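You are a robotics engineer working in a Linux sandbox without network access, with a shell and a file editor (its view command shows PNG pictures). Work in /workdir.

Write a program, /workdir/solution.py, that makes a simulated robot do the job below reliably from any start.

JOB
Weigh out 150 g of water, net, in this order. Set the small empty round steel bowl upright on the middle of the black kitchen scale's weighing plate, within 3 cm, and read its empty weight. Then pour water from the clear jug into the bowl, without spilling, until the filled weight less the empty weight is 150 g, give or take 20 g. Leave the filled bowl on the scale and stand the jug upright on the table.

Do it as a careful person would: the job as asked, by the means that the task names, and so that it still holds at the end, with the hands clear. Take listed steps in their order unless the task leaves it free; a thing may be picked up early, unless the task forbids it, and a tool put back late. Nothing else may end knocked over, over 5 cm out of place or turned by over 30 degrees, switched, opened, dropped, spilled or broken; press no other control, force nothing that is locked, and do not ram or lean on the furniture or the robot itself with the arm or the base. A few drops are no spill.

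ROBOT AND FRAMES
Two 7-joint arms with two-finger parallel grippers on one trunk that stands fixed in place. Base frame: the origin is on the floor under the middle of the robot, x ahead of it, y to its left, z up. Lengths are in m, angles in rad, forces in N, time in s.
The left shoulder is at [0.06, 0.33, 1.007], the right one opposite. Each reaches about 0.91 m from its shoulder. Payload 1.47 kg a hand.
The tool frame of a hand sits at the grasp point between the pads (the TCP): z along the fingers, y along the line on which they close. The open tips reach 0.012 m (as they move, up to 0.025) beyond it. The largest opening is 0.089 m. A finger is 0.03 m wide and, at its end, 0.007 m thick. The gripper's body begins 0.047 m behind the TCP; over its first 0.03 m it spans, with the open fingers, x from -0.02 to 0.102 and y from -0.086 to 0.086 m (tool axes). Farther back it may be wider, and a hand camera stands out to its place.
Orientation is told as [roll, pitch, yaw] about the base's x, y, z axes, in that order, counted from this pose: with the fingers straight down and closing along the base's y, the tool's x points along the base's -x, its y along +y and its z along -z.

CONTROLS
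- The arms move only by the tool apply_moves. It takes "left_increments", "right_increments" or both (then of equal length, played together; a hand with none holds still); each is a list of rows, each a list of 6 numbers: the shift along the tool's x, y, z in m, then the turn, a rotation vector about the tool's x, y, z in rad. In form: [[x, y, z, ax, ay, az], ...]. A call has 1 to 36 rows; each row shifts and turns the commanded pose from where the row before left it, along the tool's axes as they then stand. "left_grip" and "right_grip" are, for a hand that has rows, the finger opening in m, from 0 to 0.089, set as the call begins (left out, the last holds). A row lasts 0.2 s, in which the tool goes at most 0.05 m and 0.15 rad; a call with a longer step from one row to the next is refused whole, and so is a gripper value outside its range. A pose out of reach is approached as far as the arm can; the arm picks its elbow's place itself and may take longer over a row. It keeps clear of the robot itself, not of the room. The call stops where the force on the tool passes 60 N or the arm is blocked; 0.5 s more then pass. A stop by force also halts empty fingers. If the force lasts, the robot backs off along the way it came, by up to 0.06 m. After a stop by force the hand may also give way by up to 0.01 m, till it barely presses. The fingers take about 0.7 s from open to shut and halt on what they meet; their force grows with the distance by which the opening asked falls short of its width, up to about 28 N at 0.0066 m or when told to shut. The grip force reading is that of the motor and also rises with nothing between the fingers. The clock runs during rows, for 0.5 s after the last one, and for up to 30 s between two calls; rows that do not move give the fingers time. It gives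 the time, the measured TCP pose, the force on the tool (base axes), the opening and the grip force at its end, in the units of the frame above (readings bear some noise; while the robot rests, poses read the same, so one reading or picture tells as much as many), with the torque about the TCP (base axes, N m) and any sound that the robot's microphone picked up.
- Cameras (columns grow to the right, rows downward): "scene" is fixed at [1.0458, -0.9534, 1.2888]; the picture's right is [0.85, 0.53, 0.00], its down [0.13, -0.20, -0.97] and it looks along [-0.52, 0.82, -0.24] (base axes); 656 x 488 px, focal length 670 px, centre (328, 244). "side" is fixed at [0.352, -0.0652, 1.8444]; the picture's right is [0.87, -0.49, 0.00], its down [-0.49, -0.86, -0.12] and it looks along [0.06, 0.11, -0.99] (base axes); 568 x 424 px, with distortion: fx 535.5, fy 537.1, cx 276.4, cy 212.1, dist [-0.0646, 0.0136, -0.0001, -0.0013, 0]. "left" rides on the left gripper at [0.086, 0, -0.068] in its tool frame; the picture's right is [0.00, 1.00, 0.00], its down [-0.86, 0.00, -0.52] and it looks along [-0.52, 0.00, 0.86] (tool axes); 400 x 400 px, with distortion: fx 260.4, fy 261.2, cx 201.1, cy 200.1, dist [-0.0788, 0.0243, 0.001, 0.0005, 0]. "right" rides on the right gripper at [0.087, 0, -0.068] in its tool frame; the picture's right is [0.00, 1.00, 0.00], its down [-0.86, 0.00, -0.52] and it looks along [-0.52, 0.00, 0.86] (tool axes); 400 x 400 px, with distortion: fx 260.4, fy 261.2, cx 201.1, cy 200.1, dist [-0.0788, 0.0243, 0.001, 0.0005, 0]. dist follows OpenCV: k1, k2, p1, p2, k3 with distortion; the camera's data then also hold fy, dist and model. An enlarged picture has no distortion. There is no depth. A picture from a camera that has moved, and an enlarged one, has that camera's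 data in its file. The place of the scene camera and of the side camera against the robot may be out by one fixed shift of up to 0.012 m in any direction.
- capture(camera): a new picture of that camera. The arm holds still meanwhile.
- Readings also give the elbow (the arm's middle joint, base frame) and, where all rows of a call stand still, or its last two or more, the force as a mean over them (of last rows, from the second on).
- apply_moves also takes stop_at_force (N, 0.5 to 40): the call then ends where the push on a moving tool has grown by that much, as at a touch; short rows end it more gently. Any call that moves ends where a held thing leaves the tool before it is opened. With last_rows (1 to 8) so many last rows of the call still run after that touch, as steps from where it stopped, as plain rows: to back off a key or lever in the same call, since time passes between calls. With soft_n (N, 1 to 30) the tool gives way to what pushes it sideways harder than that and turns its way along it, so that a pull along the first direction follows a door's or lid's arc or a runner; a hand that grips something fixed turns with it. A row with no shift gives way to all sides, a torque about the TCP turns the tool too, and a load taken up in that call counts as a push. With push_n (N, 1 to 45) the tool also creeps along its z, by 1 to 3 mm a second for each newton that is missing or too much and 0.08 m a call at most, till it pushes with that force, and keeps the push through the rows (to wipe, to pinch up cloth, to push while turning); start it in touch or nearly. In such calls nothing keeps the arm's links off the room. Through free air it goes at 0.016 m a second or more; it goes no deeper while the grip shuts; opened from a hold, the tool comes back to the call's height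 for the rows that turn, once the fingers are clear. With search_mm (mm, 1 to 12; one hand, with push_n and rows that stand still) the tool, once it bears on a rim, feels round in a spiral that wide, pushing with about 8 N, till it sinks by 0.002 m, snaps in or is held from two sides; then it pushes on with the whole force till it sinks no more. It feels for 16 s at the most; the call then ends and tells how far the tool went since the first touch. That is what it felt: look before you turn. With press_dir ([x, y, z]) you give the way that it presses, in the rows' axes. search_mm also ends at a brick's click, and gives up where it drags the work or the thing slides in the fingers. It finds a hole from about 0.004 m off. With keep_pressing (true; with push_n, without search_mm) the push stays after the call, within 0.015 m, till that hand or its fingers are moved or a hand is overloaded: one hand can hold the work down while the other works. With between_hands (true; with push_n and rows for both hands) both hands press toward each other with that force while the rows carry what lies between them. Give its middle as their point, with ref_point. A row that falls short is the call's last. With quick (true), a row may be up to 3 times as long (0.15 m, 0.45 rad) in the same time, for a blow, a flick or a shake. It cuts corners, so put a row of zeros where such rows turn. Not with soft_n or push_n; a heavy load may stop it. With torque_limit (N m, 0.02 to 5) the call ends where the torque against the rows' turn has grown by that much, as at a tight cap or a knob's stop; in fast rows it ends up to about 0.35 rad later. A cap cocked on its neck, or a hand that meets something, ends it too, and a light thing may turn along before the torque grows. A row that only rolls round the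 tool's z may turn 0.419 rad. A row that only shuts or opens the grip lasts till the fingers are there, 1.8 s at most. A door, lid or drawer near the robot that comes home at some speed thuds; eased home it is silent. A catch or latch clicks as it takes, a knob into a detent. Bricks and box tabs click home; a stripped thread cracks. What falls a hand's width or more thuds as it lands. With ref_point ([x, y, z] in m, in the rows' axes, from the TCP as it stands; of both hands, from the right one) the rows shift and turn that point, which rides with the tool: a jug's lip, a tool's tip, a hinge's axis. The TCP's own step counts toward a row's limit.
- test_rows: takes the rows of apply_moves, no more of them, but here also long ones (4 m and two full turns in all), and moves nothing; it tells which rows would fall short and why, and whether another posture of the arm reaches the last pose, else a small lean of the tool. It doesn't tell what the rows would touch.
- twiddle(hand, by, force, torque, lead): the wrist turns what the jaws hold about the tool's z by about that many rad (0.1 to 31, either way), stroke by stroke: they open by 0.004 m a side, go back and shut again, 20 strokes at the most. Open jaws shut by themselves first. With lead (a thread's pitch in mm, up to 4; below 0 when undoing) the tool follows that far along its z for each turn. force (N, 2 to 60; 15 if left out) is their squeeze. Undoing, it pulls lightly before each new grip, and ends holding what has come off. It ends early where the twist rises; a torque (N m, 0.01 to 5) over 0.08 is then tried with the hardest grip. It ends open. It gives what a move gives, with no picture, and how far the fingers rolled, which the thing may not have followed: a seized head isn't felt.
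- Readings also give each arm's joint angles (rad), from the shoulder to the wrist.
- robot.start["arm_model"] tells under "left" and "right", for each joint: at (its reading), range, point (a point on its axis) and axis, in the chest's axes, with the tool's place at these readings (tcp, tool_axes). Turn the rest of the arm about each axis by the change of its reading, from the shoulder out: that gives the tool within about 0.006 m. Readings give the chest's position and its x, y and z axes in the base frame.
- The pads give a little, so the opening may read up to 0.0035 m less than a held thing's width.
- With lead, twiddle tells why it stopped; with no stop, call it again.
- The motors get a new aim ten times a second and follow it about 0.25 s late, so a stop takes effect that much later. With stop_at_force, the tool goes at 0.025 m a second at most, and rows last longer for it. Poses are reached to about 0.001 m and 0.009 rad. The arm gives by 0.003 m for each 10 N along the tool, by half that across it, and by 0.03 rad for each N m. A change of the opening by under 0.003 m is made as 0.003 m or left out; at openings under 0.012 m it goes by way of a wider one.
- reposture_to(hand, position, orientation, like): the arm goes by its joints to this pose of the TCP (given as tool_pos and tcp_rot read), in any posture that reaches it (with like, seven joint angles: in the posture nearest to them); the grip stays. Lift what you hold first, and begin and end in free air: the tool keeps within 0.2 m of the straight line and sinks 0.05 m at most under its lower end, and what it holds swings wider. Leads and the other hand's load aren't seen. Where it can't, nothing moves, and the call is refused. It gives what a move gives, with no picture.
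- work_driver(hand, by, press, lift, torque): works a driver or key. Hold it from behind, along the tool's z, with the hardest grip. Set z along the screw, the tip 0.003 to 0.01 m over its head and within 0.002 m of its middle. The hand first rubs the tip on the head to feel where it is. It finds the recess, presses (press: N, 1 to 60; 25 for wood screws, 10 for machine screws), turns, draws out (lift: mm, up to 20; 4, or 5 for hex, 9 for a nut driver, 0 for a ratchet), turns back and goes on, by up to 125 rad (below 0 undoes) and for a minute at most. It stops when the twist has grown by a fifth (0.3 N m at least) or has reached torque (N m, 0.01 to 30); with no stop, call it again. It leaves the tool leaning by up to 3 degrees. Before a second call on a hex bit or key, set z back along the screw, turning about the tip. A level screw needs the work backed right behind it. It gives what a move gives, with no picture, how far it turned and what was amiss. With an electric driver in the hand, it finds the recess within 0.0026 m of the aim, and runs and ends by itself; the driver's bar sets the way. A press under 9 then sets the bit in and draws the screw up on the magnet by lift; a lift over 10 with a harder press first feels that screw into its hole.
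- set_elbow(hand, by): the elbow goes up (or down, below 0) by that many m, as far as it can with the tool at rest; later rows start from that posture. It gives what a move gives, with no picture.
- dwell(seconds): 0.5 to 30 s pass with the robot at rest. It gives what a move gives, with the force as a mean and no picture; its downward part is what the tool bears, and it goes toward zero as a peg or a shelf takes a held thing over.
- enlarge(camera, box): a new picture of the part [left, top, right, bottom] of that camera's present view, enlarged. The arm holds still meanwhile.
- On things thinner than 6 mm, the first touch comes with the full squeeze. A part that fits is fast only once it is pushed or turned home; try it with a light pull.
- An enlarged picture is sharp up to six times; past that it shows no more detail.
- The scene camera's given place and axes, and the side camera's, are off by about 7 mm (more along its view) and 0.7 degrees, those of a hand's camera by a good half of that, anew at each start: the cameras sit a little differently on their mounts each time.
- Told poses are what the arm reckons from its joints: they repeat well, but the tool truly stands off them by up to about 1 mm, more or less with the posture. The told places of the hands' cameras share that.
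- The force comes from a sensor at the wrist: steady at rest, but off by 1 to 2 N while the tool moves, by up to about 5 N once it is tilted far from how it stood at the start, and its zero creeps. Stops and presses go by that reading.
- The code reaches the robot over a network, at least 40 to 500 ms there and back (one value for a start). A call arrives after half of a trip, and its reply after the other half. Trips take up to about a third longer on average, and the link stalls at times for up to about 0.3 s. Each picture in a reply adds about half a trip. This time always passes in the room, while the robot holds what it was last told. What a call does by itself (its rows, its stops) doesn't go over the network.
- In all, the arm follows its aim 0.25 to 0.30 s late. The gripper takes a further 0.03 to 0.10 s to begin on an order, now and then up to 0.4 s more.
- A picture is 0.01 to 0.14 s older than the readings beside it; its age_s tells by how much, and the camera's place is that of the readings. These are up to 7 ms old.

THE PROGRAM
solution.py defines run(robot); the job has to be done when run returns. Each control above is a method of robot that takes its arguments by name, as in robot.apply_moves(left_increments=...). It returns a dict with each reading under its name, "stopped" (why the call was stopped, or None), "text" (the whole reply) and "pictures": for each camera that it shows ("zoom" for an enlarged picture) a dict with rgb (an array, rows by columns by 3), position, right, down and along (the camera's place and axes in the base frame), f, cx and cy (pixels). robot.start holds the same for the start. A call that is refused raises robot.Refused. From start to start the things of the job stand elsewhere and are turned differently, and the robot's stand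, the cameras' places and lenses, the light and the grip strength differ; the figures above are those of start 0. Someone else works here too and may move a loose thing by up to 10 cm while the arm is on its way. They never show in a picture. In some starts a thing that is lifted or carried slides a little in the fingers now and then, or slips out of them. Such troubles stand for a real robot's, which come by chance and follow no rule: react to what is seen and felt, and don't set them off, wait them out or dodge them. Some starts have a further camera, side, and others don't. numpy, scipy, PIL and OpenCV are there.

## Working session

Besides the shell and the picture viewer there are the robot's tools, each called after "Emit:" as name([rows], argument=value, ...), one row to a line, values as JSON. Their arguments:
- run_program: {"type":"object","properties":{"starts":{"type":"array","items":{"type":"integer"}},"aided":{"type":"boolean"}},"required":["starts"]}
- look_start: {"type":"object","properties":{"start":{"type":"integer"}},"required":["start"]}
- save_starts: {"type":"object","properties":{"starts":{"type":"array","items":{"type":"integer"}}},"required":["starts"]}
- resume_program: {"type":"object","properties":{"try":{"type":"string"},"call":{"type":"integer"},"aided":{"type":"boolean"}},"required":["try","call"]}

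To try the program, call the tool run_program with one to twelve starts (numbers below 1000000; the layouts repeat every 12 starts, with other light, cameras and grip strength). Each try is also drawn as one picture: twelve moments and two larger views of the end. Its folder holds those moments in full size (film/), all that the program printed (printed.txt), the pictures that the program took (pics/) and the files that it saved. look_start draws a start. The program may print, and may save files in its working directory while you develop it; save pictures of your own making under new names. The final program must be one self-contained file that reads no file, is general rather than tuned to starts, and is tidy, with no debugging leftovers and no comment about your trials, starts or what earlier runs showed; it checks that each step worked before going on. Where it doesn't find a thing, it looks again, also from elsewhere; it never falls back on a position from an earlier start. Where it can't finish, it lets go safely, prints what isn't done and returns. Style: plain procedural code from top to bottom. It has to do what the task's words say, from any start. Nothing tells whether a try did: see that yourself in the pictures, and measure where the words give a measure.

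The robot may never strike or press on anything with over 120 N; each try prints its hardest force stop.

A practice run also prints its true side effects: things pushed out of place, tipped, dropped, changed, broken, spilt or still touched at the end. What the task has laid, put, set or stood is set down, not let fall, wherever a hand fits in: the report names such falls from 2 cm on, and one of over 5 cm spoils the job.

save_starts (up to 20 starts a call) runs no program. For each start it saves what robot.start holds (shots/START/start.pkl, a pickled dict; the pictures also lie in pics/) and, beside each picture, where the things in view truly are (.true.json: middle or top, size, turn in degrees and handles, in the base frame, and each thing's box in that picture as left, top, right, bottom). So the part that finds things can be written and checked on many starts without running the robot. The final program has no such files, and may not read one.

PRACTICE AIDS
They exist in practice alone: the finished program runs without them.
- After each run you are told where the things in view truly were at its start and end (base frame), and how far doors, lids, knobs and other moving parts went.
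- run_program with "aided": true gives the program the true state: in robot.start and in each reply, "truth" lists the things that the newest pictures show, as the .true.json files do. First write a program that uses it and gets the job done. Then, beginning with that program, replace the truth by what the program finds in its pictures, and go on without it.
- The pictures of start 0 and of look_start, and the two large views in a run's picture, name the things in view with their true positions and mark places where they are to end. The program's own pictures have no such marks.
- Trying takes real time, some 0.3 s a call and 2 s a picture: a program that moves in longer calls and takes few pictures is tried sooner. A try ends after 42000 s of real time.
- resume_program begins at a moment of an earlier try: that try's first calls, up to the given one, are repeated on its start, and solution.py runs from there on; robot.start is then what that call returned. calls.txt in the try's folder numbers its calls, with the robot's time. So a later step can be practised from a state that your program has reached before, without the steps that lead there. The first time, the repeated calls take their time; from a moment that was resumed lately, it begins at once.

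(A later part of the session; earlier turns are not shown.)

Emit:
run_program(starts=[12,13,14,15,16,29,18,19,20,21,22,23], aided=true)

```text
start 12: the program ran to its end; ended at 32 s after 30 calls; force stops 0; side effects: none; picture: runs/014_start12/film.png
truly, at the start (base frame, m): steel bowl middle [0.562, -0.163, 0.864], turned -88.0 degrees; portion scale pan top [0.582, 0.127, 0.842], turned 5.0 degrees; drinking water jug middle [0.375, 0.116, 0.896], turned -13.0 degrees; portion scale middle [0.583, 0.109, 0.833], turned 5.0 degrees
truly, at the end (base frame, m): steel bowl middle [0.562, -0.163, 0.864], turned -88.0 degrees; portion scale pan top [0.582, 0.127, 0.842], turned 5.0 degrees; drinking water jug middle [0.375, 0.116, 0.896], turned -13.0 degrees; portion scale middle [0.583, 0.109, 0.833], turned 5.0 degrees; portion scale tare button middle [0.646, 0.029, 0.843], slid to -0.0 (shut 0.0, open 0.002)
truly, parts that move: portion scale tare button slides from 0 (shut) to 2 (open) mm: -0 at the start, -0 to -0 on the way, -0 at the end
real 46 s, elbow 0.40 {'reposture_to': 19, 'capture': 7, 'enlarge': 10, 'apply_moves': 9} []

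start 13: the program ran to its end; ended at 40 s after 31 calls; force stops 0; side effects: none; picture: runs/014_start13/film.png
truly, at the start (base frame, m): steel bowl middle [0.637, -0.142, 0.853], turned -90.0 degrees; portion scale pan top [0.681, 0.15, 0.83], turned -3.0 degrees; drinking water jug middle [0.407, 0.041, 0.885], turned -69.0 degrees
truly, at the end (base frame, m): steel bowl middle [0.637, -0.142, 0.853], turned -90.0 degrees; portion scale pan top [0.681, 0.15, 0.83], turned -3.0 degrees; drinking water jug middle [0.407, 0.041, 0.885], turned -69.0 degrees; portion scale middle [0.68, 0.132, 0.821], turned -3.0 degrees; portion scale tare button middle [0.731, 0.044, 0.831], slid to -0.0 (shut 0.0, open 0.002)
truly, parts that move: portion scale tare button slides from 0 (shut) to 2 (open) mm: -0 at the start, -0 to -0 on the way, -0 at the end
real 57 s, elbow 0.42 {'reposture_to': 25, 'capture': 8, 'enlarge': 11, 'apply_moves': 11} []

start 14: the program ran to its end; ended at 28 s after 30 calls; force stops 0; side effects: none; picture: runs/014_start14/film.png
truly, at the start (base frame, m): steel bowl middle [0.429, -0.095, 0.863], turned -164.0 degrees; portion scale pan top [0.629, 0.156, 0.841], turned 5.0 degrees; drinking water jug middle [0.445, 0.123, 0.895], turned 99.0 degrees; portion scale middle [0.63, 0.138, 0.832], turned 5.0 degrees
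truly, at the end (base frame, m): steel bowl middle [0.429, -0.095, 0.863], turned -164.0 degrees; portion scale pan top [0.629, 0.156, 0.841], turned 5.0 degrees; drinking water jug middle [0.445, 0.123, 0.895], turned 99.0 degrees; portion scale middle [0.63, 0.138, 0.832], turned 5.0 degrees; portion scale tare button middle [0.693, 0.057, 0.842], slid to -0.0 (shut 0.0, open 0.002)
truly, parts that move: portion scale tare button slides from 0 (shut) to 2 (open) mm: -0 at the start, -0 to -0 on the way, -0 at the end
real 45 s, elbow 0.39 {'reposture_to': 18, 'capture': 6, 'enlarge': 10, 'apply_moves': 9} []

start 15: the program ran to its end; ended at 31 s after 30 calls; force stops 0; side effects: none; picture: runs/014_start15/film.png
truly, at the start (base frame, m): steel bowl middle [0.581, -0.273, 0.857], turned -166.0 degrees; portion scale pan top [0.701, 0.043, 0.834], turned -6.0 degrees; drinking water jug middle [0.476, 0.057, 0.889], turned 34.0 degrees
truly, at the end (base frame, m): steel bowl middle [0.581, -0.273, 0.857], turned -166.0 degrees; portion scale pan top [0.701, 0.043, 0.834], turned -6.0 degrees; drinking water jug middle [0.476, 0.057, 0.889], turned 34.0 degrees; portion scale middle [0.7, 0.025, 0.825], turned -6.0 degrees; portion scale tare button middle [0.746, -0.066, 0.835], slid to -0.0 (shut 0.0, open 0.002)
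truly, parts that move: portion scale tare button slides from 0 (shut) to 2 (open) mm: -0 at the start, -0 to -0 on the way, -0 at the end
real 49 s, elbow 0.39 {'reposture_to': 21, 'capture': 7, 'enlarge': 9, 'apply_moves': 11} []

start 16: the program ran to its end; ended at 40 s after 30 calls; force stops 0; side effects: none; picture: runs/014_start16/film.png
truly, at the start (base frame, m): steel bowl middle [0.463, -0.089, 0.858], turned -96.0 degrees; portion scale pan top [0.634, 0.154, 0.836], turned -2.0 degrees; drinking water jug middle [0.395, 0.211, 0.89], turned 170.0 degrees; portion scale middle [0.633, 0.136, 0.827], turned -2.0 degrees
truly, at the end (base frame, m): steel bowl middle [0.463, -0.089, 0.858], turned -96.0 degrees; portion scale pan top [0.634, 0.154, 0.836], turned -2.0 degrees; drinking water jug middle [0.395, 0.211, 0.89], turned 170.0 degrees; portion scale middle [0.633, 0.136, 0.827], turned -2.0 degrees; portion scale tare button middle [0.686, 0.048, 0.837], slid to -0.0 (shut 0.0, open 0.002)
truly, parts that move: portion scale tare button slides from 0 (shut) to 2 (open) mm: -0 at the start, -0 to -0 on the way, -0 at the end
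real 58 s, elbow 0.40 {'reposture_to': 24, 'capture': 9, 'enlarge': 14, 'apply_moves': 9} []

start 29: the program ran to its end; ended at 33 s after 29 calls; force stops 0; side effects: none; picture: runs/014_start29/film.png
truly, at the start (base frame, m): steel bowl middle [0.541, -0.253, 0.859], turned 85.0 degrees; portion scale pan top [0.679, 0.041, 0.837], turned -3.0 degrees; drinking water jug middle [0.469, -0.031, 0.891], turned -134.0 degrees; portion scale middle [0.678, 0.023, 0.828], turned -3.0 degrees
truly, at the end (base frame, m): steel bowl middle [0.541, -0.253, 0.859], turned 85.0 degrees; portion scale pan top [0.679, 0.041, 0.837], turned -3.0 degrees; drinking water jug middle [0.469, -0.031, 0.891], turned -134.0 degrees; portion scale middle [0.678, 0.023, 0.828], turned -3.0 degrees; portion scale tare button middle [0.728, -0.066, 0.838], slid to -0.0 (shut 0.0, open 0.002)
truly, parts that move: portion scale tare button slides from 0 (shut) to 2 (open) mm: -0 at the start, -0 to -0 on the way, -0 at the end
real 52 s, elbow 0.39 {'reposture_to': 19, 'capture': 9, 'enlarge': 13, 'apply_moves': 10} []

start 18: the program ran to its end; ended at 37 s after 31 calls; force stops 0; side effects: none; picture: runs/014_start18/film.png
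truly, at the start (base frame, m): steel bowl middle [0.561, -0.165, 0.856], turned -122.0 degrees; portion scale pan top [0.641, 0.247, 0.834], turned 5.0 degrees; drinking water jug middle [0.422, 0.285, 0.888], turned 3.0 degrees; portion scale middle [0.642, 0.229, 0.825], turned 5.0 degrees
truly, at the end (base frame, m): steel bowl middle [0.561, -0.165, 0.856], turned -122.0 degrees; portion scale pan top [0.641, 0.247, 0.834], turned 5.0 degrees; drinking water jug middle [0.422, 0.285, 0.888], turned 3.0 degrees; portion scale middle [0.642, 0.229, 0.825], turned 5.0 degrees; portion scale tare button middle [0.705, 0.149, 0.835], slid to -0.0 (shut 0.0, open 0.002)
truly, parts that move: portion scale tare button slides from 0 (shut) to 2 (open) mm: -0 at the start, -0 to -0 on the way, -0 at the end
real 54 s, elbow 0.42 {'reposture_to': 22, 'capture': 8, 'enlarge': 12, 'apply_moves': 11} []

start 19: the program ran to its end; ended at 37 s after 30 calls; force stops 0; side effects: none; picture: runs/014_start19/film.png
truly, at the start (base frame, m): steel bowl middle [0.624, -0.151, 0.861], turned -1.0 degrees; portion scale pan top [0.64, 0.084, 0.839], turned -4.0 degrees; drinking water jug middle [0.41, 0.205, 0.893], turned -9.0 degrees; portion scale middle [0.639, 0.066, 0.83], turned -4.0 degrees
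truly, at the end (base frame, m): steel bowl middle [0.624, -0.151, 0.861], turned -1.0 degrees; portion scale pan top [0.64, 0.084, 0.839], turned -4.0 degrees; drinking water jug middle [0.41, 0.205, 0.893], turned -9.0 degrees; portion scale middle [0.639, 0.066, 0.83], turned -4.0 degrees; portion scale tare button middle [0.688, -0.024, 0.84], slid to -0.0 (shut 0.0, open 0.002)
truly, parts that move: portion scale tare button slides from 0 (shut) to 2 (open) mm: -0 at the start, -0 to -0 on the way, -0 at the end
real 56 s, elbow 0.39 {'reposture_to': 22, 'capture': 10, 'enlarge': 14, 'apply_moves': 9} []

start 20: the program ran to its end; ended at 36 s after 31 calls; force stops 0; side effects: none; picture: runs/014_start20/film.png
truly, at the start (base frame, m): steel bowl middle [0.522, -0.128, 0.853], turned -17.0 degrees; portion scale pan top [0.648, 0.18, 0.83], turned 5.0 degrees; drinking water jug middle [0.477, 0.139, 0.885], turned -82.0 degrees; portion scale middle [0.649, 0.163, 0.821], turned 5.0 degrees
truly, at the end (base frame, m): steel bowl middle [0.583, -0.094, 0.853], turned -17.0 degrees; portion scale pan top [0.648, 0.18, 0.83], turned 5.0 degrees; drinking water jug middle [0.477, 0.139, 0.885], turned -82.0 degrees; portion scale middle [0.649, 0.163, 0.821], turned 5.0 degrees; portion scale tare button middle [0.712, 0.082, 0.832], slid to -0.0 (shut 0.0, open 0.002)
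truly, parts that move: portion scale tare button slides from 0 (shut) to 2 (open) mm: -0 at the start, -0 to -0 on the way, -0 at the end
MOVED bowl [ 0.522 -0.128  0.812  0.     1.   ] [ 0.583 -0.094  0.812  0.     1.   ]
real 72 s, elbow 0.39 {'reposture_to': 33, 'capture': 8, 'enlarge': 13, 'apply_moves': 18} []

start 21: the program ran to its end; ended at 31 s after 29 calls; force stops 0; side effects: none; picture: runs/014_start21/film.png
truly, at the start (base frame, m): steel bowl middle [0.411, -0.21, 0.859], turned 111.0 degrees; portion scale pan top [0.59, 0.041, 0.836], turned -5.0 degrees; drinking water jug middle [0.372, 0.039, 0.891], turned -14.0 degrees; portion scale middle [0.588, 0.024, 0.827], turned -5.0 degrees
truly, at the end (base frame, m): steel bowl middle [0.411, -0.21, 0.859], turned 111.0 degrees; portion scale pan top [0.59, 0.041, 0.836], turned -5.0 degrees; drinking water jug middle [0.372, 0.039, 0.891], turned -14.0 degrees; portion scale middle [0.588, 0.024, 0.827], turned -5.0 degrees; portion scale tare button middle [0.635, -0.067, 0.837], slid to -0.0 (shut 0.0, open 0.002)
truly, parts that move: portion scale tare button slides from 0 (shut) to 2 (open) mm: -0 at the start, -0 to -0 on the way, -0 at the end
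real 49 s, elbow 0.39 {'reposture_to': 21, 'capture': 7, 'enlarge': 10, 'apply_moves': 9} []

start 22: the program ran to its end; ended at 30 s after 30 calls; force stops 0; side effects: none; picture: runs/014_start22/film.png
truly, at the start (base frame, m): steel bowl middle [0.526, -0.224, 0.854], turned -162.0 degrees; portion scale pan top [0.663, 0.13, 0.831], turned -4.0 degrees; drinking water jug middle [0.396, 0.218, 0.886], turned 170.0 degrees
truly, at the end (base frame, m): steel bowl middle [0.526, -0.224, 0.854], turned -162.0 degrees; portion scale pan top [0.663, 0.13, 0.831], turned -4.0 degrees; drinking water jug middle [0.396, 0.218, 0.886], turned 170.0 degrees; portion scale middle [0.661, 0.113, 0.822], turned -4.0 degrees
truly, parts that move: portion scale tare button slides from 0 (shut) to 2 (open) mm: -0 at the start, -0 to -0 on the way, -0 at the end
real 45 s, elbow 0.39 {'reposture_to': 19, 'capture': 6, 'enlarge': 9, 'apply_moves': 10} []

start 23: the program ran to its end; ended at 26 s after 30 calls; force stops 0; side effects: none; picture: runs/014_start23/film.png
truly, at the start (base frame, m): steel bowl middle [0.649, -0.062, 0.863], turned -119.0 degrees; portion scale pan top [0.643, 0.272, 0.84], turned 6.0 degrees; drinking water jug middle [0.476, 0.151, 0.895], turned 101.0 degrees
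truly, at the end (base frame, m): steel bowl middle [0.649, -0.062, 0.863], turned -119.0 degrees; portion scale pan top [0.643, 0.272, 0.84], turned 6.0 degrees; drinking water jug middle [0.476, 0.151, 0.895], turned 101.0 degrees; portion scale middle [0.645, 0.254, 0.831], turned 6.0 degrees; portion scale tare button middle [0.709, 0.175, 0.841], slid to -0.0 (shut 0.0, open 0.002)
truly, parts that move: portion scale tare button slides from 0 (shut) to 2 (open) mm: -0 at the start, -0 to -0 on the way, -0 at the end
real 41 s, elbow 0.42 {'reposture_to': 21, 'capture': 4, 'enlarge': 7, 'apply_moves': 8} []
```

```bash
cd /workdir && ls && cat src/a_head.py && cat src/b_see.py
```

```text
base.py
exp1.py
exp2.py
exp3.py
exp4.py
exp5.py
exp6.py
exp7.py
kin.py
lcd.py
lg.sh
lib0.py
mkfont.py
mont.py
pics
runs
sh.sh
shots
solution.py
src
start0
t.py
v
vis.py
"""Weigh out 150 g of water: bowl onto the scale, read it, pour from the jug, stand the jug back.

A pose is (position, rotation matrix) of a tool.  A place is [x, y, z, yaw, size] of a thing:
the middle of its foot, its heading, and its size as a multiple of the shapes drawn below.
"""
import itertools

import cv2
import numpy as np
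from scipy import ndimage
from scipy.spatial.transform import Rotation

NET, TOLERANCE = 150, 20            # g

DEG = np.pi / 180
UP = np.array([0., 0., 1.])
DOWN = np.diag([-1., 1., -1.])      # tool axes with the fingers straight down
SIDE = {"left": 1, "right": -1}
SHOULDER = {hand: np.array([.06, .33 * side, 1.007]) for hand, side in SIDE.items()}
WRIST_REACH = .64
WIDE = .089
SHUT_TIPS = .025                    # how far the shut fingers reach beyond the TCP
HAND = np.array([*itertools.product((-.015, .015), (-.035, .035), (-.01, .024)),
                 *itertools.product((-.035, .035), (-.075, 0, .075), (-.04, -.09, -.15)),
                 *itertools.product((.07, .12), (-.02, .02), (-.05, -.1)),
                 *itertools.product((-.05, .05), (-.05, .05), (-.2, -.28))])

TABLE_GUESS = .82                   # only where looking and feeling for the table begin
OVERHEAD = TABLE_GUESS + .23        # a hand at this height clears the things on the table
BOWL_RADIUS, BOWL_HEIGHT = .09, .081
SCALE_HEIGHT = .018
DISPLAY = np.array([0, -.105, SCALE_HEIGHT])    # from the foot of the plate's middle
LIP = np.array([.074, 0, .145])                 # the jug's x runs from its handle to its spout

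state = {}                          # the robot's latest readings
places = {}                         # where each thing was last seen


# ---------------------------------------------------------------- geometry

def rot(axes, angles):
    return Rotation.from_euler(axes, angles).as_matrix()


def bearing(vector):
    return np.arctan2(vector[1], vector[0])


def wrap(angle):
    return (angle + np.pi) % (2 * np.pi) - np.pi


def apart(a, b):
    """Level distance between points or places."""
    return np.linalg.norm(a[..., :2] - b[..., :2], axis=-1)


def point_on(place, point):
    return place[:3] + place[4] * np.asarray(point) @ rot("z", place[3]).T


def shifted(pose, up=0., back=0.):
    return pose[0] + up * UP - back * pose[1][:, 2], pose[1]


def pose_in(readings, hand):
    return np.array(readings[hand + "_tool_pos"]), rot("xyz", readings[hand + "_tcp_rot"]) @ DOWN


def project(picture, points):
    rays = points - picture["position"]
    depth = np.maximum(rays @ picture["along"], .01)
    x, y = rays @ picture["right"] / depth, rays @ picture["down"] / depth
    if "dist" in picture:
        k1, k2, p1, p2, k3 = picture["dist"]
        r2 = x * x + y * y
        gain = 1 + r2 * (k1 + r2 * (k2 + r2 * k3))
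        x, y = (x * gain + 2 * p1 * x * y + p2 * (r2 + 2 * x * x),
                y * gain + 2 * p2 * x * y + p1 * (r2 + 2 * y * y))
    return np.stack([picture["cx"] + picture["f"] * x,
                     picture["cy"] + picture.get("fy", picture["f"]) * y], -1)


# ---------------------------------------------------------------- moving

def wrist_turn(hand, pose):
    """About the angle of the arm's last joint, for a pose with the fingers downward."""
    return wrap(SIDE[hand] * (bearing(pose[1][:, 0]) - bearing(pose[0] - SHOULDER[hand])))


def spin_between(hand, start, goal):
    """The turn about the vertical, the long way round where the wrist's stop lies between."""
    if max(start[1][2, 2], goal[1][2, 2]) > -.7:
        return 0.
    by_wrist = SIDE[hand] * (wrist_turn(hand, goal) - state[hand + "_joint angles"][6])
    rough = by_wrist + bearing(goal[0] - SHOULDER[hand]) - bearing(start[0] - SHOULDER[hand])
    return rough + wrap(bearing(goal[1][:, 0]) - bearing(start[1][:, 0]) - rough)


def reached(hand, goal):
    position, axes = pose_in(state, hand)
    return (np.linalg.norm(position - goal[0]) < .008
            and Rotation.from_matrix(axes.T @ goal[1]).magnitude() < 4 * DEG)


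def move(robot, hand, goal, speed=.2, turn=.65, about=(0, 0, 0), rest=0, **options):
    """Go to a pose, the tool's point `about` in a straight line.  Tells whether it got there."""
    start = position, axes = pose_in(state, hand)
    spin = spin_between(hand, start, goal)
    lean = Rotation.from_matrix(axes.T @ rot("z", -spin) @ goal[1]).as_rotvec()
    first, last = position + axes @ about, goal[0] + goal[1] @ about
    angle = abs(spin) + np.linalg.norm(lean)
    way = np.linalg.norm(last - first) + angle * np.linalg.norm(about)
    steps = np.convolve(np.ones(int(max(way / speed, angle / turn) / .2) + 1), np.ones(3))
    rows = []
    for t in np.cumsum(steps) / steps.sum():
        new_axes = rot("z", t * spin) @ start[1] @ Rotation.from_rotvec(t * lean).as_matrix()
        new_position = first + t * (last - first) - new_axes @ about
        rows.append(np.r_[axes.T @ (new_position - position),
                          Rotation.from_matrix(axes.T @ new_axes).as_rotvec()].tolist())
        position, axes = new_position, new_axes
    rows += [[0.] * 6] * rest
    for i in range(0, len(rows), 36):
        state.update(robot.apply_moves(**{hand + "_increments": rows[i:i + 36]}, **options))
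        if state["stopped"]:
            return False
    return reached(hand, goal)


def grip(robot, hand, opening):
    """Set the fingers and give the opening that they reached."""
    state.update(robot.apply_moves(**{hand + "_increments": [[0.] * 6], hand + "_grip": opening}))
    return state[hand + "_finger_gap"]


def holding(hand):
    return state[hand + "_finger_gap"] > .004 and state[hand + "_grasp_force"] > 8


def rise(robot, hand, height):
    """Go straight up to this height, if the hand is lower."""
    pose = pose_in(state, hand)
    if pose[0][2] < height - .005:
        move(robot, hand, shifted(pose, up=height - pose[0][2]), speed=.15)


def lower_to_touch(robot, hand, depth, force):
    """Sink until the hand, or what it holds, bears on something.  Tells whether it does."""
    move(robot, hand, shifted(pose_in(state, hand), up=-depth), speed=.012, stop_at_force=force)
    return bool(state["stopped"])


def travel(robot, hand, goal):
    """Take an empty hand to a pose, over the top of the things and with the elbow kept in."""
    if reached(hand, goal):
        return True
    rise(robot, hand, OVERHEAD)
    position, axes = above = shifted(goal, up=max(0, OVERHEAD - goal[0][2]))
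    facing = -SIDE[hand] * bearing(position - .247 * axes[:, 2] - SHOULDER[hand])
    forearm = [1.8, 0, 1.4, wrist_turn(hand, above)] if axes[2, 2] < -.7 else [2.6, 2, 1.2, -2.5]
    try:
        state.update(robot.reposture_to(
            hand=hand, position=position.tolist(), like=[facing - .2, 0, .2, *forearm],
            orientation=Rotation.from_matrix(axes @ DOWN).as_euler("xyz").tolist()))
    except robot.Refused as e:
        LOG('REFUSED',e)
        move(robot, hand, above)
    return not state["stopped"] and (reached(hand, goal) or move(robot, hand, goal, speed=.15))


def stand_by(robot, hand, view=0):
    """Take a hand out of the way to where its camera overlooks the table; other views are nearer."""
    x, y, z, pitch, yaw = {"left": [(.34, .17, 1.19, 0, 0), (.46, .17, 1.2, 8, 20), (.42, .04, 1.15, -5, 25)],
                           "right": [(.35, -.39, 1.2, -22, 58), (.46, -.2, 1.2, -12, 70), (.42, -.3, 1.12, -25, 60)]}[hand][view]
    travel(robot, hand, (np.array([x, y, z]), rot("yz", [pitch * DEG, yaw * DEG]) @ DOWN))
    if state[hand + "_finger_gap"] < WIDE - .005:
        grip(robot, hand, WIDE)


# ---------------------------------------------------------------- seeing

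def camera_now(robot, name):
    """A camera's data, carried along with the hand that it rides on."""
    camera = dict(robot.start["pictures"][name])
    if name in SIDE:
        (old, old_axes), (new, new_axes) = pose_in(robot.start, name), pose_in(state, name)
        turn = new_axes @ old_axes.T
        camera.update({axis: turn @ camera[axis] for axis in ("right", "down", "along")},
                      position=new + turn @ (camera["position"] - old))
    return camera


def close_up(robot, name, middle, radius):
    """An enlarged picture of a ball of space, or None if the camera doesn't cover its middle."""
    camera = camera_now(robot, name)
    size = np.array(camera["rgb"].shape[1::-1])
    pixel = project(camera, middle)
    if (pixel < 10).any() or (pixel > size - 10).any():
        return None
    half = radius * camera["f"] / ((middle - camera["position"]) @ camera["along"])
    box = np.clip([pixel - half, pixel + half], 0, size).astype(int).ravel().tolist()
    return robot.enlarge(camera=name, box=box)["pictures"]["zoom"]


BALLS = {"bowl": ((0, 0, .055), .13), "jug": ((0, 0, .085), .135), "scale": ((0, -.018, .01), .155)}
#FIND

FONT = """
..+###+.. ...###... ..#####+. ..+####+. ....+##+. .+######. ..+####+. .#######+ ..+####+. ..#####.. .........
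.+##++##. .+####... .###++##. .###++##. ....###+. .+#+++++. .+##++##. .+++++##+ .##+++##. .###++##. .........
.##+..##. .++.##... .##...##+ .##...##+ ...+#+#+. .##+..... .##+..++. .....+##. .##+..##+ .##...##+ ..+++.+++
.##...##+ ....##... ......##. ......##. ..+#++#+. .##++++.. .##...... .....##+. .##+..##+ +##...##+ .+##+###+
.##...+#+ ....##... .....+##. ...++##+. ..##.+#+. .######+. +##+###+. ....+#+.. .+##+##+. .##+..##+ +##+..##+
.##...+#+ ....##... ....###.. ...+##++. .+#..+#+. .##+++##+ +###++##. ....##... ..#####+. .+##+###+ +##...+#+
.##...##+ ....##... ...###... .....+##+ +#+..+#+. ......+#+ +##...##+ ...+#+... .##+..##+ ..+##++#+ +##...+#+
.##...##+ ....##... ..##+.... ......+#+ +######## ......+#+ .##...+#+ ...##+... +##...+#+ ......##+ +##...+#+
.+#+.+##. ....##... .##+..... +##...##+ ++++++##+ .##...##+ .##+..##+ ...##.... +##...+#+ .+#+.+##. +##+..##+
.+#####+. .++####++ +#######+ .+##+###. .....+#+. .+######. .+##+###. ..+##.... .##+++##+ .+#####+. .+##+###+
..++##+.. .+######+ +#######+ ..+###+.. .....+++. ..+###+.. ..++##+.. ..+#+.... ..+####+. ..+###+.. ..+++++#+
"""     # 0 to 9 and g, in cells of 1.25 mm


def read_display(picture):
    """The grams that the scale shows in a picture, or None if they are not plain to read."""
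    across, along = np.meshgrid(np.arange(-120, 120), np.arange(90, -90, -1))
    face = DISPLAY + np.dstack([across, along, 0 * along]) * .00125 / 3
    pixels = project(picture, point_on(places["scale"], face)).astype(np.float32)
    flat = cv2.remap(picture["rgb"][..., 1], pixels, None, cv2.INTER_LINEAR)
    ink = cv2.morphologyEx(flat, cv2.MORPH_BLACKHAT, np.ones((15, 15), np.uint8)).astype(np.float32)
    cells = np.array([[".+#".index(c) for c in word] for word in FONT.split()], np.float32)
    matches = np.array([cv2.matchTemplate(ink, cv2.resize(cells[i::11], None, fx=3, fy=3), cv2.TM_CCOEFF_NORMED)
                        for i in range(11)])
    digits = ndimage.maximum_filter(matches[:10], (1, 7, 11))
    to_unit, pitch = 41, 27
    endings = digits.max(0)[:, :-to_unit] + matches[10][:, to_unit:]
    row, last = np.unravel_index(endings.argmax(), endings.shape)
    text = ""
    DBG=[]
    for column in range(last, -1, -pitch):
        DBG.append(np.round(np.sort(digits[:, row, column])[-2:].astype(float),2).tolist())
        if digits[:, row, column].max() < .7:
            break
        text = str(digits[:, row, column].argmax()) + text
    LOG('display',text,'%.2f'%endings.max(),DBG)
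    return int(text) if text and endings.max() > 1.5 else None


def weigh(robot):
    """The grams that the scale shows now, or None if no camera can read them."""
    for name in ("right", "right", "scene"):
        picture = close_up(robot, name, point_on(places["scale"], DISPLAY), .055)
        grams = picture and read_display(picture)
        if grams is not None:
            return grams
    return None
```

```bash
cd /workdir && cat src/c_plan.py && cat src/d_task.py
```

```text
# ---------------------------------------------------------------- planning

POSTS = {"bowl": [(0, 0, BOWL_HEIGHT, BOWL_RADIUS)],
         "jug": [(0, 0, .145, .06), (.055, 0, .145, .02), (-.08, 0, .145, .022)],
         "scale": [(x, y, SCALE_HEIGHT, .045) for x in (-.05, 0, .05) for y in (-.093, -.043, .007, .057)]}


def posts(*things):
    """The things as upright cylinders, a row of [x, y, top, radius] for each."""
    return np.array([[*point_on(places[thing], post[:3]), post[3] * places[thing][4]]
                     for thing in things for post in POSTS[thing]])


def clearance(points, obstacles):
    points = points[..., None, :]
    return np.maximum(apart(points, obstacles) - obstacles[:, 3], points[..., 2] - obstacles[:, 2]).min(-1)


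def strain(hand, pose, obstacles):
    """Grows as a pose nears the arm's limits, an obstacle, or what stands behind the scale."""
    position, axes = pose
    points = position + HAND @ axes.T
    wrist = position - .247 * axes[:, 2] - SHOULDER[hand]
    along = wrist @ axes[:, 2]
    stretch = np.hypot(along, np.sqrt(wrist @ wrist - along ** 2) - .076)
    margins = np.array([WRIST_REACH - stretch, clearance(points, obstacles).min(),
                        places["scale"][0] + .12 - points[:, 0].max(),
                        .2 * (160 * DEG - abs(wrist_turn(hand, pose)))])
    return np.exp(-margins / .02).sum()


def route(start, goal, obstacles, load):
    """A short level way [start, via, goal] on which the load's posts keep off the obstacles."""
    low, high = np.minimum(start, goal) - .05, np.maximum(start, goal) + .05
    vias = np.array(list(itertools.product(*(np.arange(a, b, .01) for a, b in zip(low, high)))))
    ways = np.concatenate([np.linspace(start, vias, 20), np.linspace(vias, goal, 20)])
    gaps = np.min([apart(ways + part[:2] - start, post) - part[3] - post[3]
                   for part in load for post in obstacles], 0)
    cost = (apart(ways[1:], ways[:-1]) * (1 + 20 * np.exp(-gaps[1:] / .01))).sum(0)
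    return [start, vias[cost.argmin()], goal]


def rim_pose(bowl, side, flip, lean):
    """The pose that pinches the bowl's rim on that side, the fingers along its sloping wall."""
    return (bowl[:3] + bowl[4] * rot("z", side) @ [RIMR, 0, RIMZ],
            rot("z", side) @ rot("zxy", [flip, lean, RIMLEAN * DEG]) @ DOWN)
RIMR,RIMZ,RIMLEAN=.091,.076,15


def plan_bowl(way):
    """The hand that suits the whole way best, and its holds on the rim at the way's points."""
    obstacles = posts("jug")
    best = (np.inf,)
    for hand, side, swing, flip, lean in itertools.product(
            SIDE, range(90, 300, 10), (0, -30, 30, -60, 60), (-90, 90), (0, -18, 18)):
        holds = np.array([[side + swing * t, flip, lean] for t in (0, .5, 1)]) * DEG
        poses = [rim_pose(np.r_[stop[:2], places["bowl"][2:]], *stop[2:])
                 for a, b in itertools.pairwise(np.c_[way, holds]) for stop in np.linspace(a, b, 4)]
        poses += [shifted(poses[0], up=.14), shifted(poses[-1], up=.14)]
        cost = max(strain(hand, pose, obstacles) for pose in poses) + .005 * abs(lean) + .001 * abs(swing)
        if cost < best[0]:
            best = cost, hand, holds
    LOG('plan',best[1],np.round(best[2]/DEG)[[0,2]].tolist(),round(best[0],2),np.round(way,3).tolist())
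    return best[1:]


# ---------------------------------------------------------------- the job

def feel_table(robot):
    """Touch a free spot between the things, and stand them all on the height that is felt."""
    feet, obstacles = np.array(list(places.values())), posts(*places)
    poses = [(np.array([x, y, TABLE_GUESS + SHUT_TIPS]), rot("z", yaw * DEG) @ DOWN)
             for x, y in itertools.product(*np.linspace(feet.min(0) + .02, feet.max(0) - .02, 10).T[:2])
             for yaw in range(0, 360, 45)]
    hand, pose = min(itertools.product(SIDE, poses), key=lambda option: strain(*option, obstacles)
                     + .02 * abs(wrist_turn(*option) - state[option[0] + "_joint angles"][6]))
    LOG('feel',hand,pose[0],strain(hand,pose,obstacles))
    grip(robot, hand, 0)
    travel(robot, hand, shifted(pose, up=.16))
    felt = move(robot, hand, shifted(pose, up=.025), speed=.025, stop_at_force=4) and lower_to_touch(robot, hand, .05, 3)
    height = pose_in(state, hand)[0][2] - SHUT_TIPS
    stand_by(robot, hand)
    LOG('felt',felt,height,'off',height-places['bowl'][2])
    return felt


def carry_bowl(robot):
    """One attempt to carry the bowl by its rim, low over the table, onto the middle of the plate."""
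    way = route(places["bowl"][:2], places["scale"][:2], posts("jug"), posts("bowl"))
    hand, holds = plan_bowl(way)
    travel(robot, hand, shifted(rim_pose(places["bowl"], *holds[0]), up=.1))
    if not confirm(robot, "bowl", [hand]):
        return
    pose = rim_pose(places["bowl"], *holds[0])
    grip(robot, hand, .055)
    if move(robot, hand, shifted(pose, back=.045)) and move(robot, hand, pose, speed=.025, stop_at_force=5):
        grip(robot, hand, 0)
        aloft = np.r_[places["scale"][2] + SCALE_HEIGHT + .024, places["bowl"][3:]]
        carried = (holding(hand)
                   and move(robot, hand, rim_pose(np.r_[places["bowl"][:2], aloft], *holds[0]), speed=.06)
                   and move(robot, hand, rim_pose(np.r_[way[1], aloft], *holds[1]), speed=.14)
                   and confirm(robot, "scale", ["left", "right", "scene"])
                   and move(robot, hand, rim_pose(np.r_[places["scale"][:2], aloft], *holds[2]), speed=.14))
        LOG('carried',carried)
        if holding(hand):
            lower_to_touch(robot, hand, .06, 3)
            LOG('touch', pose_in(state,hand)[0][2]-pose[0][2])
        grip(robot, hand, .05)
    move(robot, hand, shifted(pose_in(state, hand), up=.02, back=.04), speed=.1)


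def put_bowl_on_scale(robot):
    for attempt in range(6):
        carry_bowl(robot)
        survey(robot)
        if apart(places["bowl"], places["scale"]) < .015:
            return
    raise RuntimeError("the bowl is not on the middle of the scale")


def face_display(robot):
    """Point the right hand's camera at the display, from in front of it."""
    axes = rot("yz", [-10 * DEG, places["scale"][3] + 76 * DEG]) @ DOWN
    eye = point_on(places["scale"], DISPLAY) - .45 * axes @ [-.52, 0, .855]
    travel(robot, "right", (eye - axes @ [.087, 0, -.068], axes))


def steady_weight(robot):
    """Read the display until it stands still."""
    before = None
    for _ in range(8):
        grams = weigh(robot)
        if grams is not None and grams == before:
            return grams
        before = grams
        robot.dwell(seconds=1)
    raise RuntimeError("the scale gives no steady reading")


# Holds on the jug's handle, as poses in the jug's axes.  From above, the fingertips brace against the
# jug's wall; the hook has one finger through the handle from the side, so that the jug hangs on it.
FROM_ABOVE = [(np.array([-.072, 0, .125]), rot("zy", [flip, -8 * DEG]) @ DOWN) for flip in (0, np.pi)]
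HOOK = (np.array([-.093, .003, .105]), rot("x", -2 * DEG) @ np.array([[0, -1, 0], [0, 0, -1], [1, 0, 0.]]))


def jug_pose(hold, where, yaw, tilt=0., point=(0, 0, 0)):
    """The tool's pose at which that point of the jug is `where`, the spout turned to `yaw`."""
    axes = rot("yz", [tilt, yaw])
    return where + places["jug"][4] * axes @ (hold[0] - point), axes @ hold[1]


def shift_jug(robot, spot, yaw):
    """One attempt to take the jug, just clear of the table, to a spot and a heading."""
    obstacles = posts("bowl", "scale")
    jug = places["jug"]
    hold = min(FROM_ABOVE, key=lambda hold: strain("left", jug_pose(hold, jug[:3], jug[3]), obstacles)
               + strain("left", jug_pose(hold, np.r_[spot, jug[2]], yaw), obstacles))
    LOG('shift',spot,hold is FROM_ABOVE[1])
    travel(robot, "left", jug_pose(hold, point_on(jug, (-.012, 0, .1)), jug[3]))
    if not confirm(robot, "jug", ["left"]):
        return False
    jug = places["jug"]
    grip(robot, "left", .055)
    move(robot, "left", jug_pose(hold, point_on(jug, (-.012, 0, .055)), jug[3]))
    if not move(robot, "left", jug_pose(hold, point_on(jug, (-.012, 0, 0)), jug[3]), speed=.025, stop_at_force=4):
        return False
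    grip(robot, "left", .032)
    foot = point_on(jug, (.006, 0, 0))
    move(robot, "left", jug_pose(hold, foot, jug[3]), speed=.02)
    grip(robot, "left", 0)
    way = route(foot[:2], spot, obstacles, posts("jug"))
    carried = holding("left") and all(
        move(robot, "left", jug_pose(hold, np.r_[xy, foot[2] + .015], heading), speed=.12, about=-hold[1].T @ hold[0])
        for xy, heading in zip([*way, spot], [jug[3]] * 3 + [yaw]))
    if holding("left"):
        lower_to_touch(robot, "left", .03, 6)
    grip(robot, "left", .055)
    position, axes = pose_in(state, "left")
    spout = (axes @ hold[1].T)[:, 0]
    places["jug"] = np.r_[(position - spout * hold[0][0] * jug[4])[:2], jug[2], bearing(spout), jug[4]]
    move(robot, "left", (position - .012 * spout + .1 * UP, axes), speed=.1)
    grip(robot, "left", WIDE)
    return confirm(robot, "jug", ["left"]) and carried


def hook_jug(robot):
    """One attempt to put a finger through the jug's handle and grip it."""
    jug = places["jug"]
    pose = jug_pose(HOOK, jug[:3], jug[3])
    above = shifted(pose, up=.11, back=.045)
    travel(robot, "left", (above[0] + .02 * UP, rot("z", jug[3] + 50 * DEG) @ DOWN))
    grip(robot, "left", .034)
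    if not (move(robot, "left", above) and confirm(robot, "jug", ["right", "scene"])
            and move(robot, "left", shifted(pose, back=.045), speed=.1)):
        return False
    if move(robot, "left", pose, speed=.025, stop_at_force=4):
        if grip(robot, "left", 0) < .015 and holding("left"):
            return True
    unhook(robot)
    return False


def unhook(robot):
    grip(robot, "left", .034)
    move(robot, "left", shifted(pose_in(state, "left"), back=.05), speed=.05)
    rise(robot, "left", TABLE_GUESS + .23)


OFF,CLR=.035,.012
def pouring_pose(yaw, tilt):
    """The lip a little short of the bowl's middle, and as low as the jug's wall over the rim allows."""
    lip = places["bowl"][:3] + rot("z", yaw) @ [-OFF, 0, BOWL_HEIGHT * places["bowl"][4] + CLR]
    spout, flare = .014, 4 * DEG
    wall_drop = (BOWL_RADIUS - OFF - spout * np.cos(tilt)) / np.tan(tilt + flare) - spout * np.sin(tilt)
    return jug_pose(HOOK, lip + np.clip(wall_drop, 0, LIP[2]) * UP, yaw, tilt, LIP)


def pour(robot, empty):
    """Lift the hooked jug, tip it step by step until the scale shows the net weight, and stand it back."""
    jug = places["jug"]
    yaw = bearing(places["bowl"][:3] - SHOULDER["left"]) + 50 * DEG
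    about = HOOK[1].T @ (LIP - HOOK[0]) * jug[4]
    lifted = jug_pose(HOOK, jug[:3] + .04 * UP, jug[3])
    beside = jug_pose(HOOK, np.r_[places["bowl"][:2], jug[2]] + rot("z", yaw) @ [-.19, 0, .04], yaw)
    unloaded = state["left_ft_force"][2]
    move(robot, "left", lifted, speed=.05)
    move(robot, "left", beside, speed=.1, rest=3)
    LOG('weight', unloaded - state["left_ft_force"][2])
    tilt = 42 * DEG
    move(robot, "left", pouring_pose(yaw, tilt), speed=.08, turn=.3, about=about)
    net = 0
    while net < NET - 8 and tilt < 95 * DEG and holding("left"):
        tilt += (3 if net < 2 else np.clip((NET - net) / 45, .5, 2)) * DEG
        move(robot, "left", pouring_pose(yaw, tilt), about=about, rest=4)
        net = weigh(robot) - empty
        LOG('POUR %.1f'%(tilt/DEG), net, state['clock'])
    move(robot, "left", pouring_pose(yaw, tilt - 15 * DEG), turn=.5, about=about)
    LOG('POUR net', steady_weight(robot) - empty)
    move(robot, "left", pouring_pose(yaw, 40 * DEG), turn=.4, about=about)
    move(robot, "left", beside, speed=.1, turn=.4, about=about)
    move(robot, "left", shifted(lifted, up=-.015), speed=.1)
    lower_to_touch(robot, "left", .04, 4)
    unhook(robot)


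def run(robot):
    state.update(robot.start)
    survey(robot)
    feel_table(robot)
    survey(robot)
    first_jug, first_bowl = places["jug"], places["bowl"]
    put_bowl_on_scale(robot)
    face_display(robot)
    empty = steady_weight(robot)
    stand_by(robot, "right")
    spot = np.array([max(first_jug[0], places["scale"][0] - .19), min(-.06, places["scale"][1] - .16)])
    for attempt in range(6):
        if shift_jug(robot, spot, 5 * DEG) and hook_jug(robot):
            break
        survey(robot)
    face_display(robot)
    pour(robot, empty)
    print("net", steady_weight(robot) - empty)
    close_up(robot,'right',places['bowl'][:3],.3)
    stand_by(robot, "left")
```

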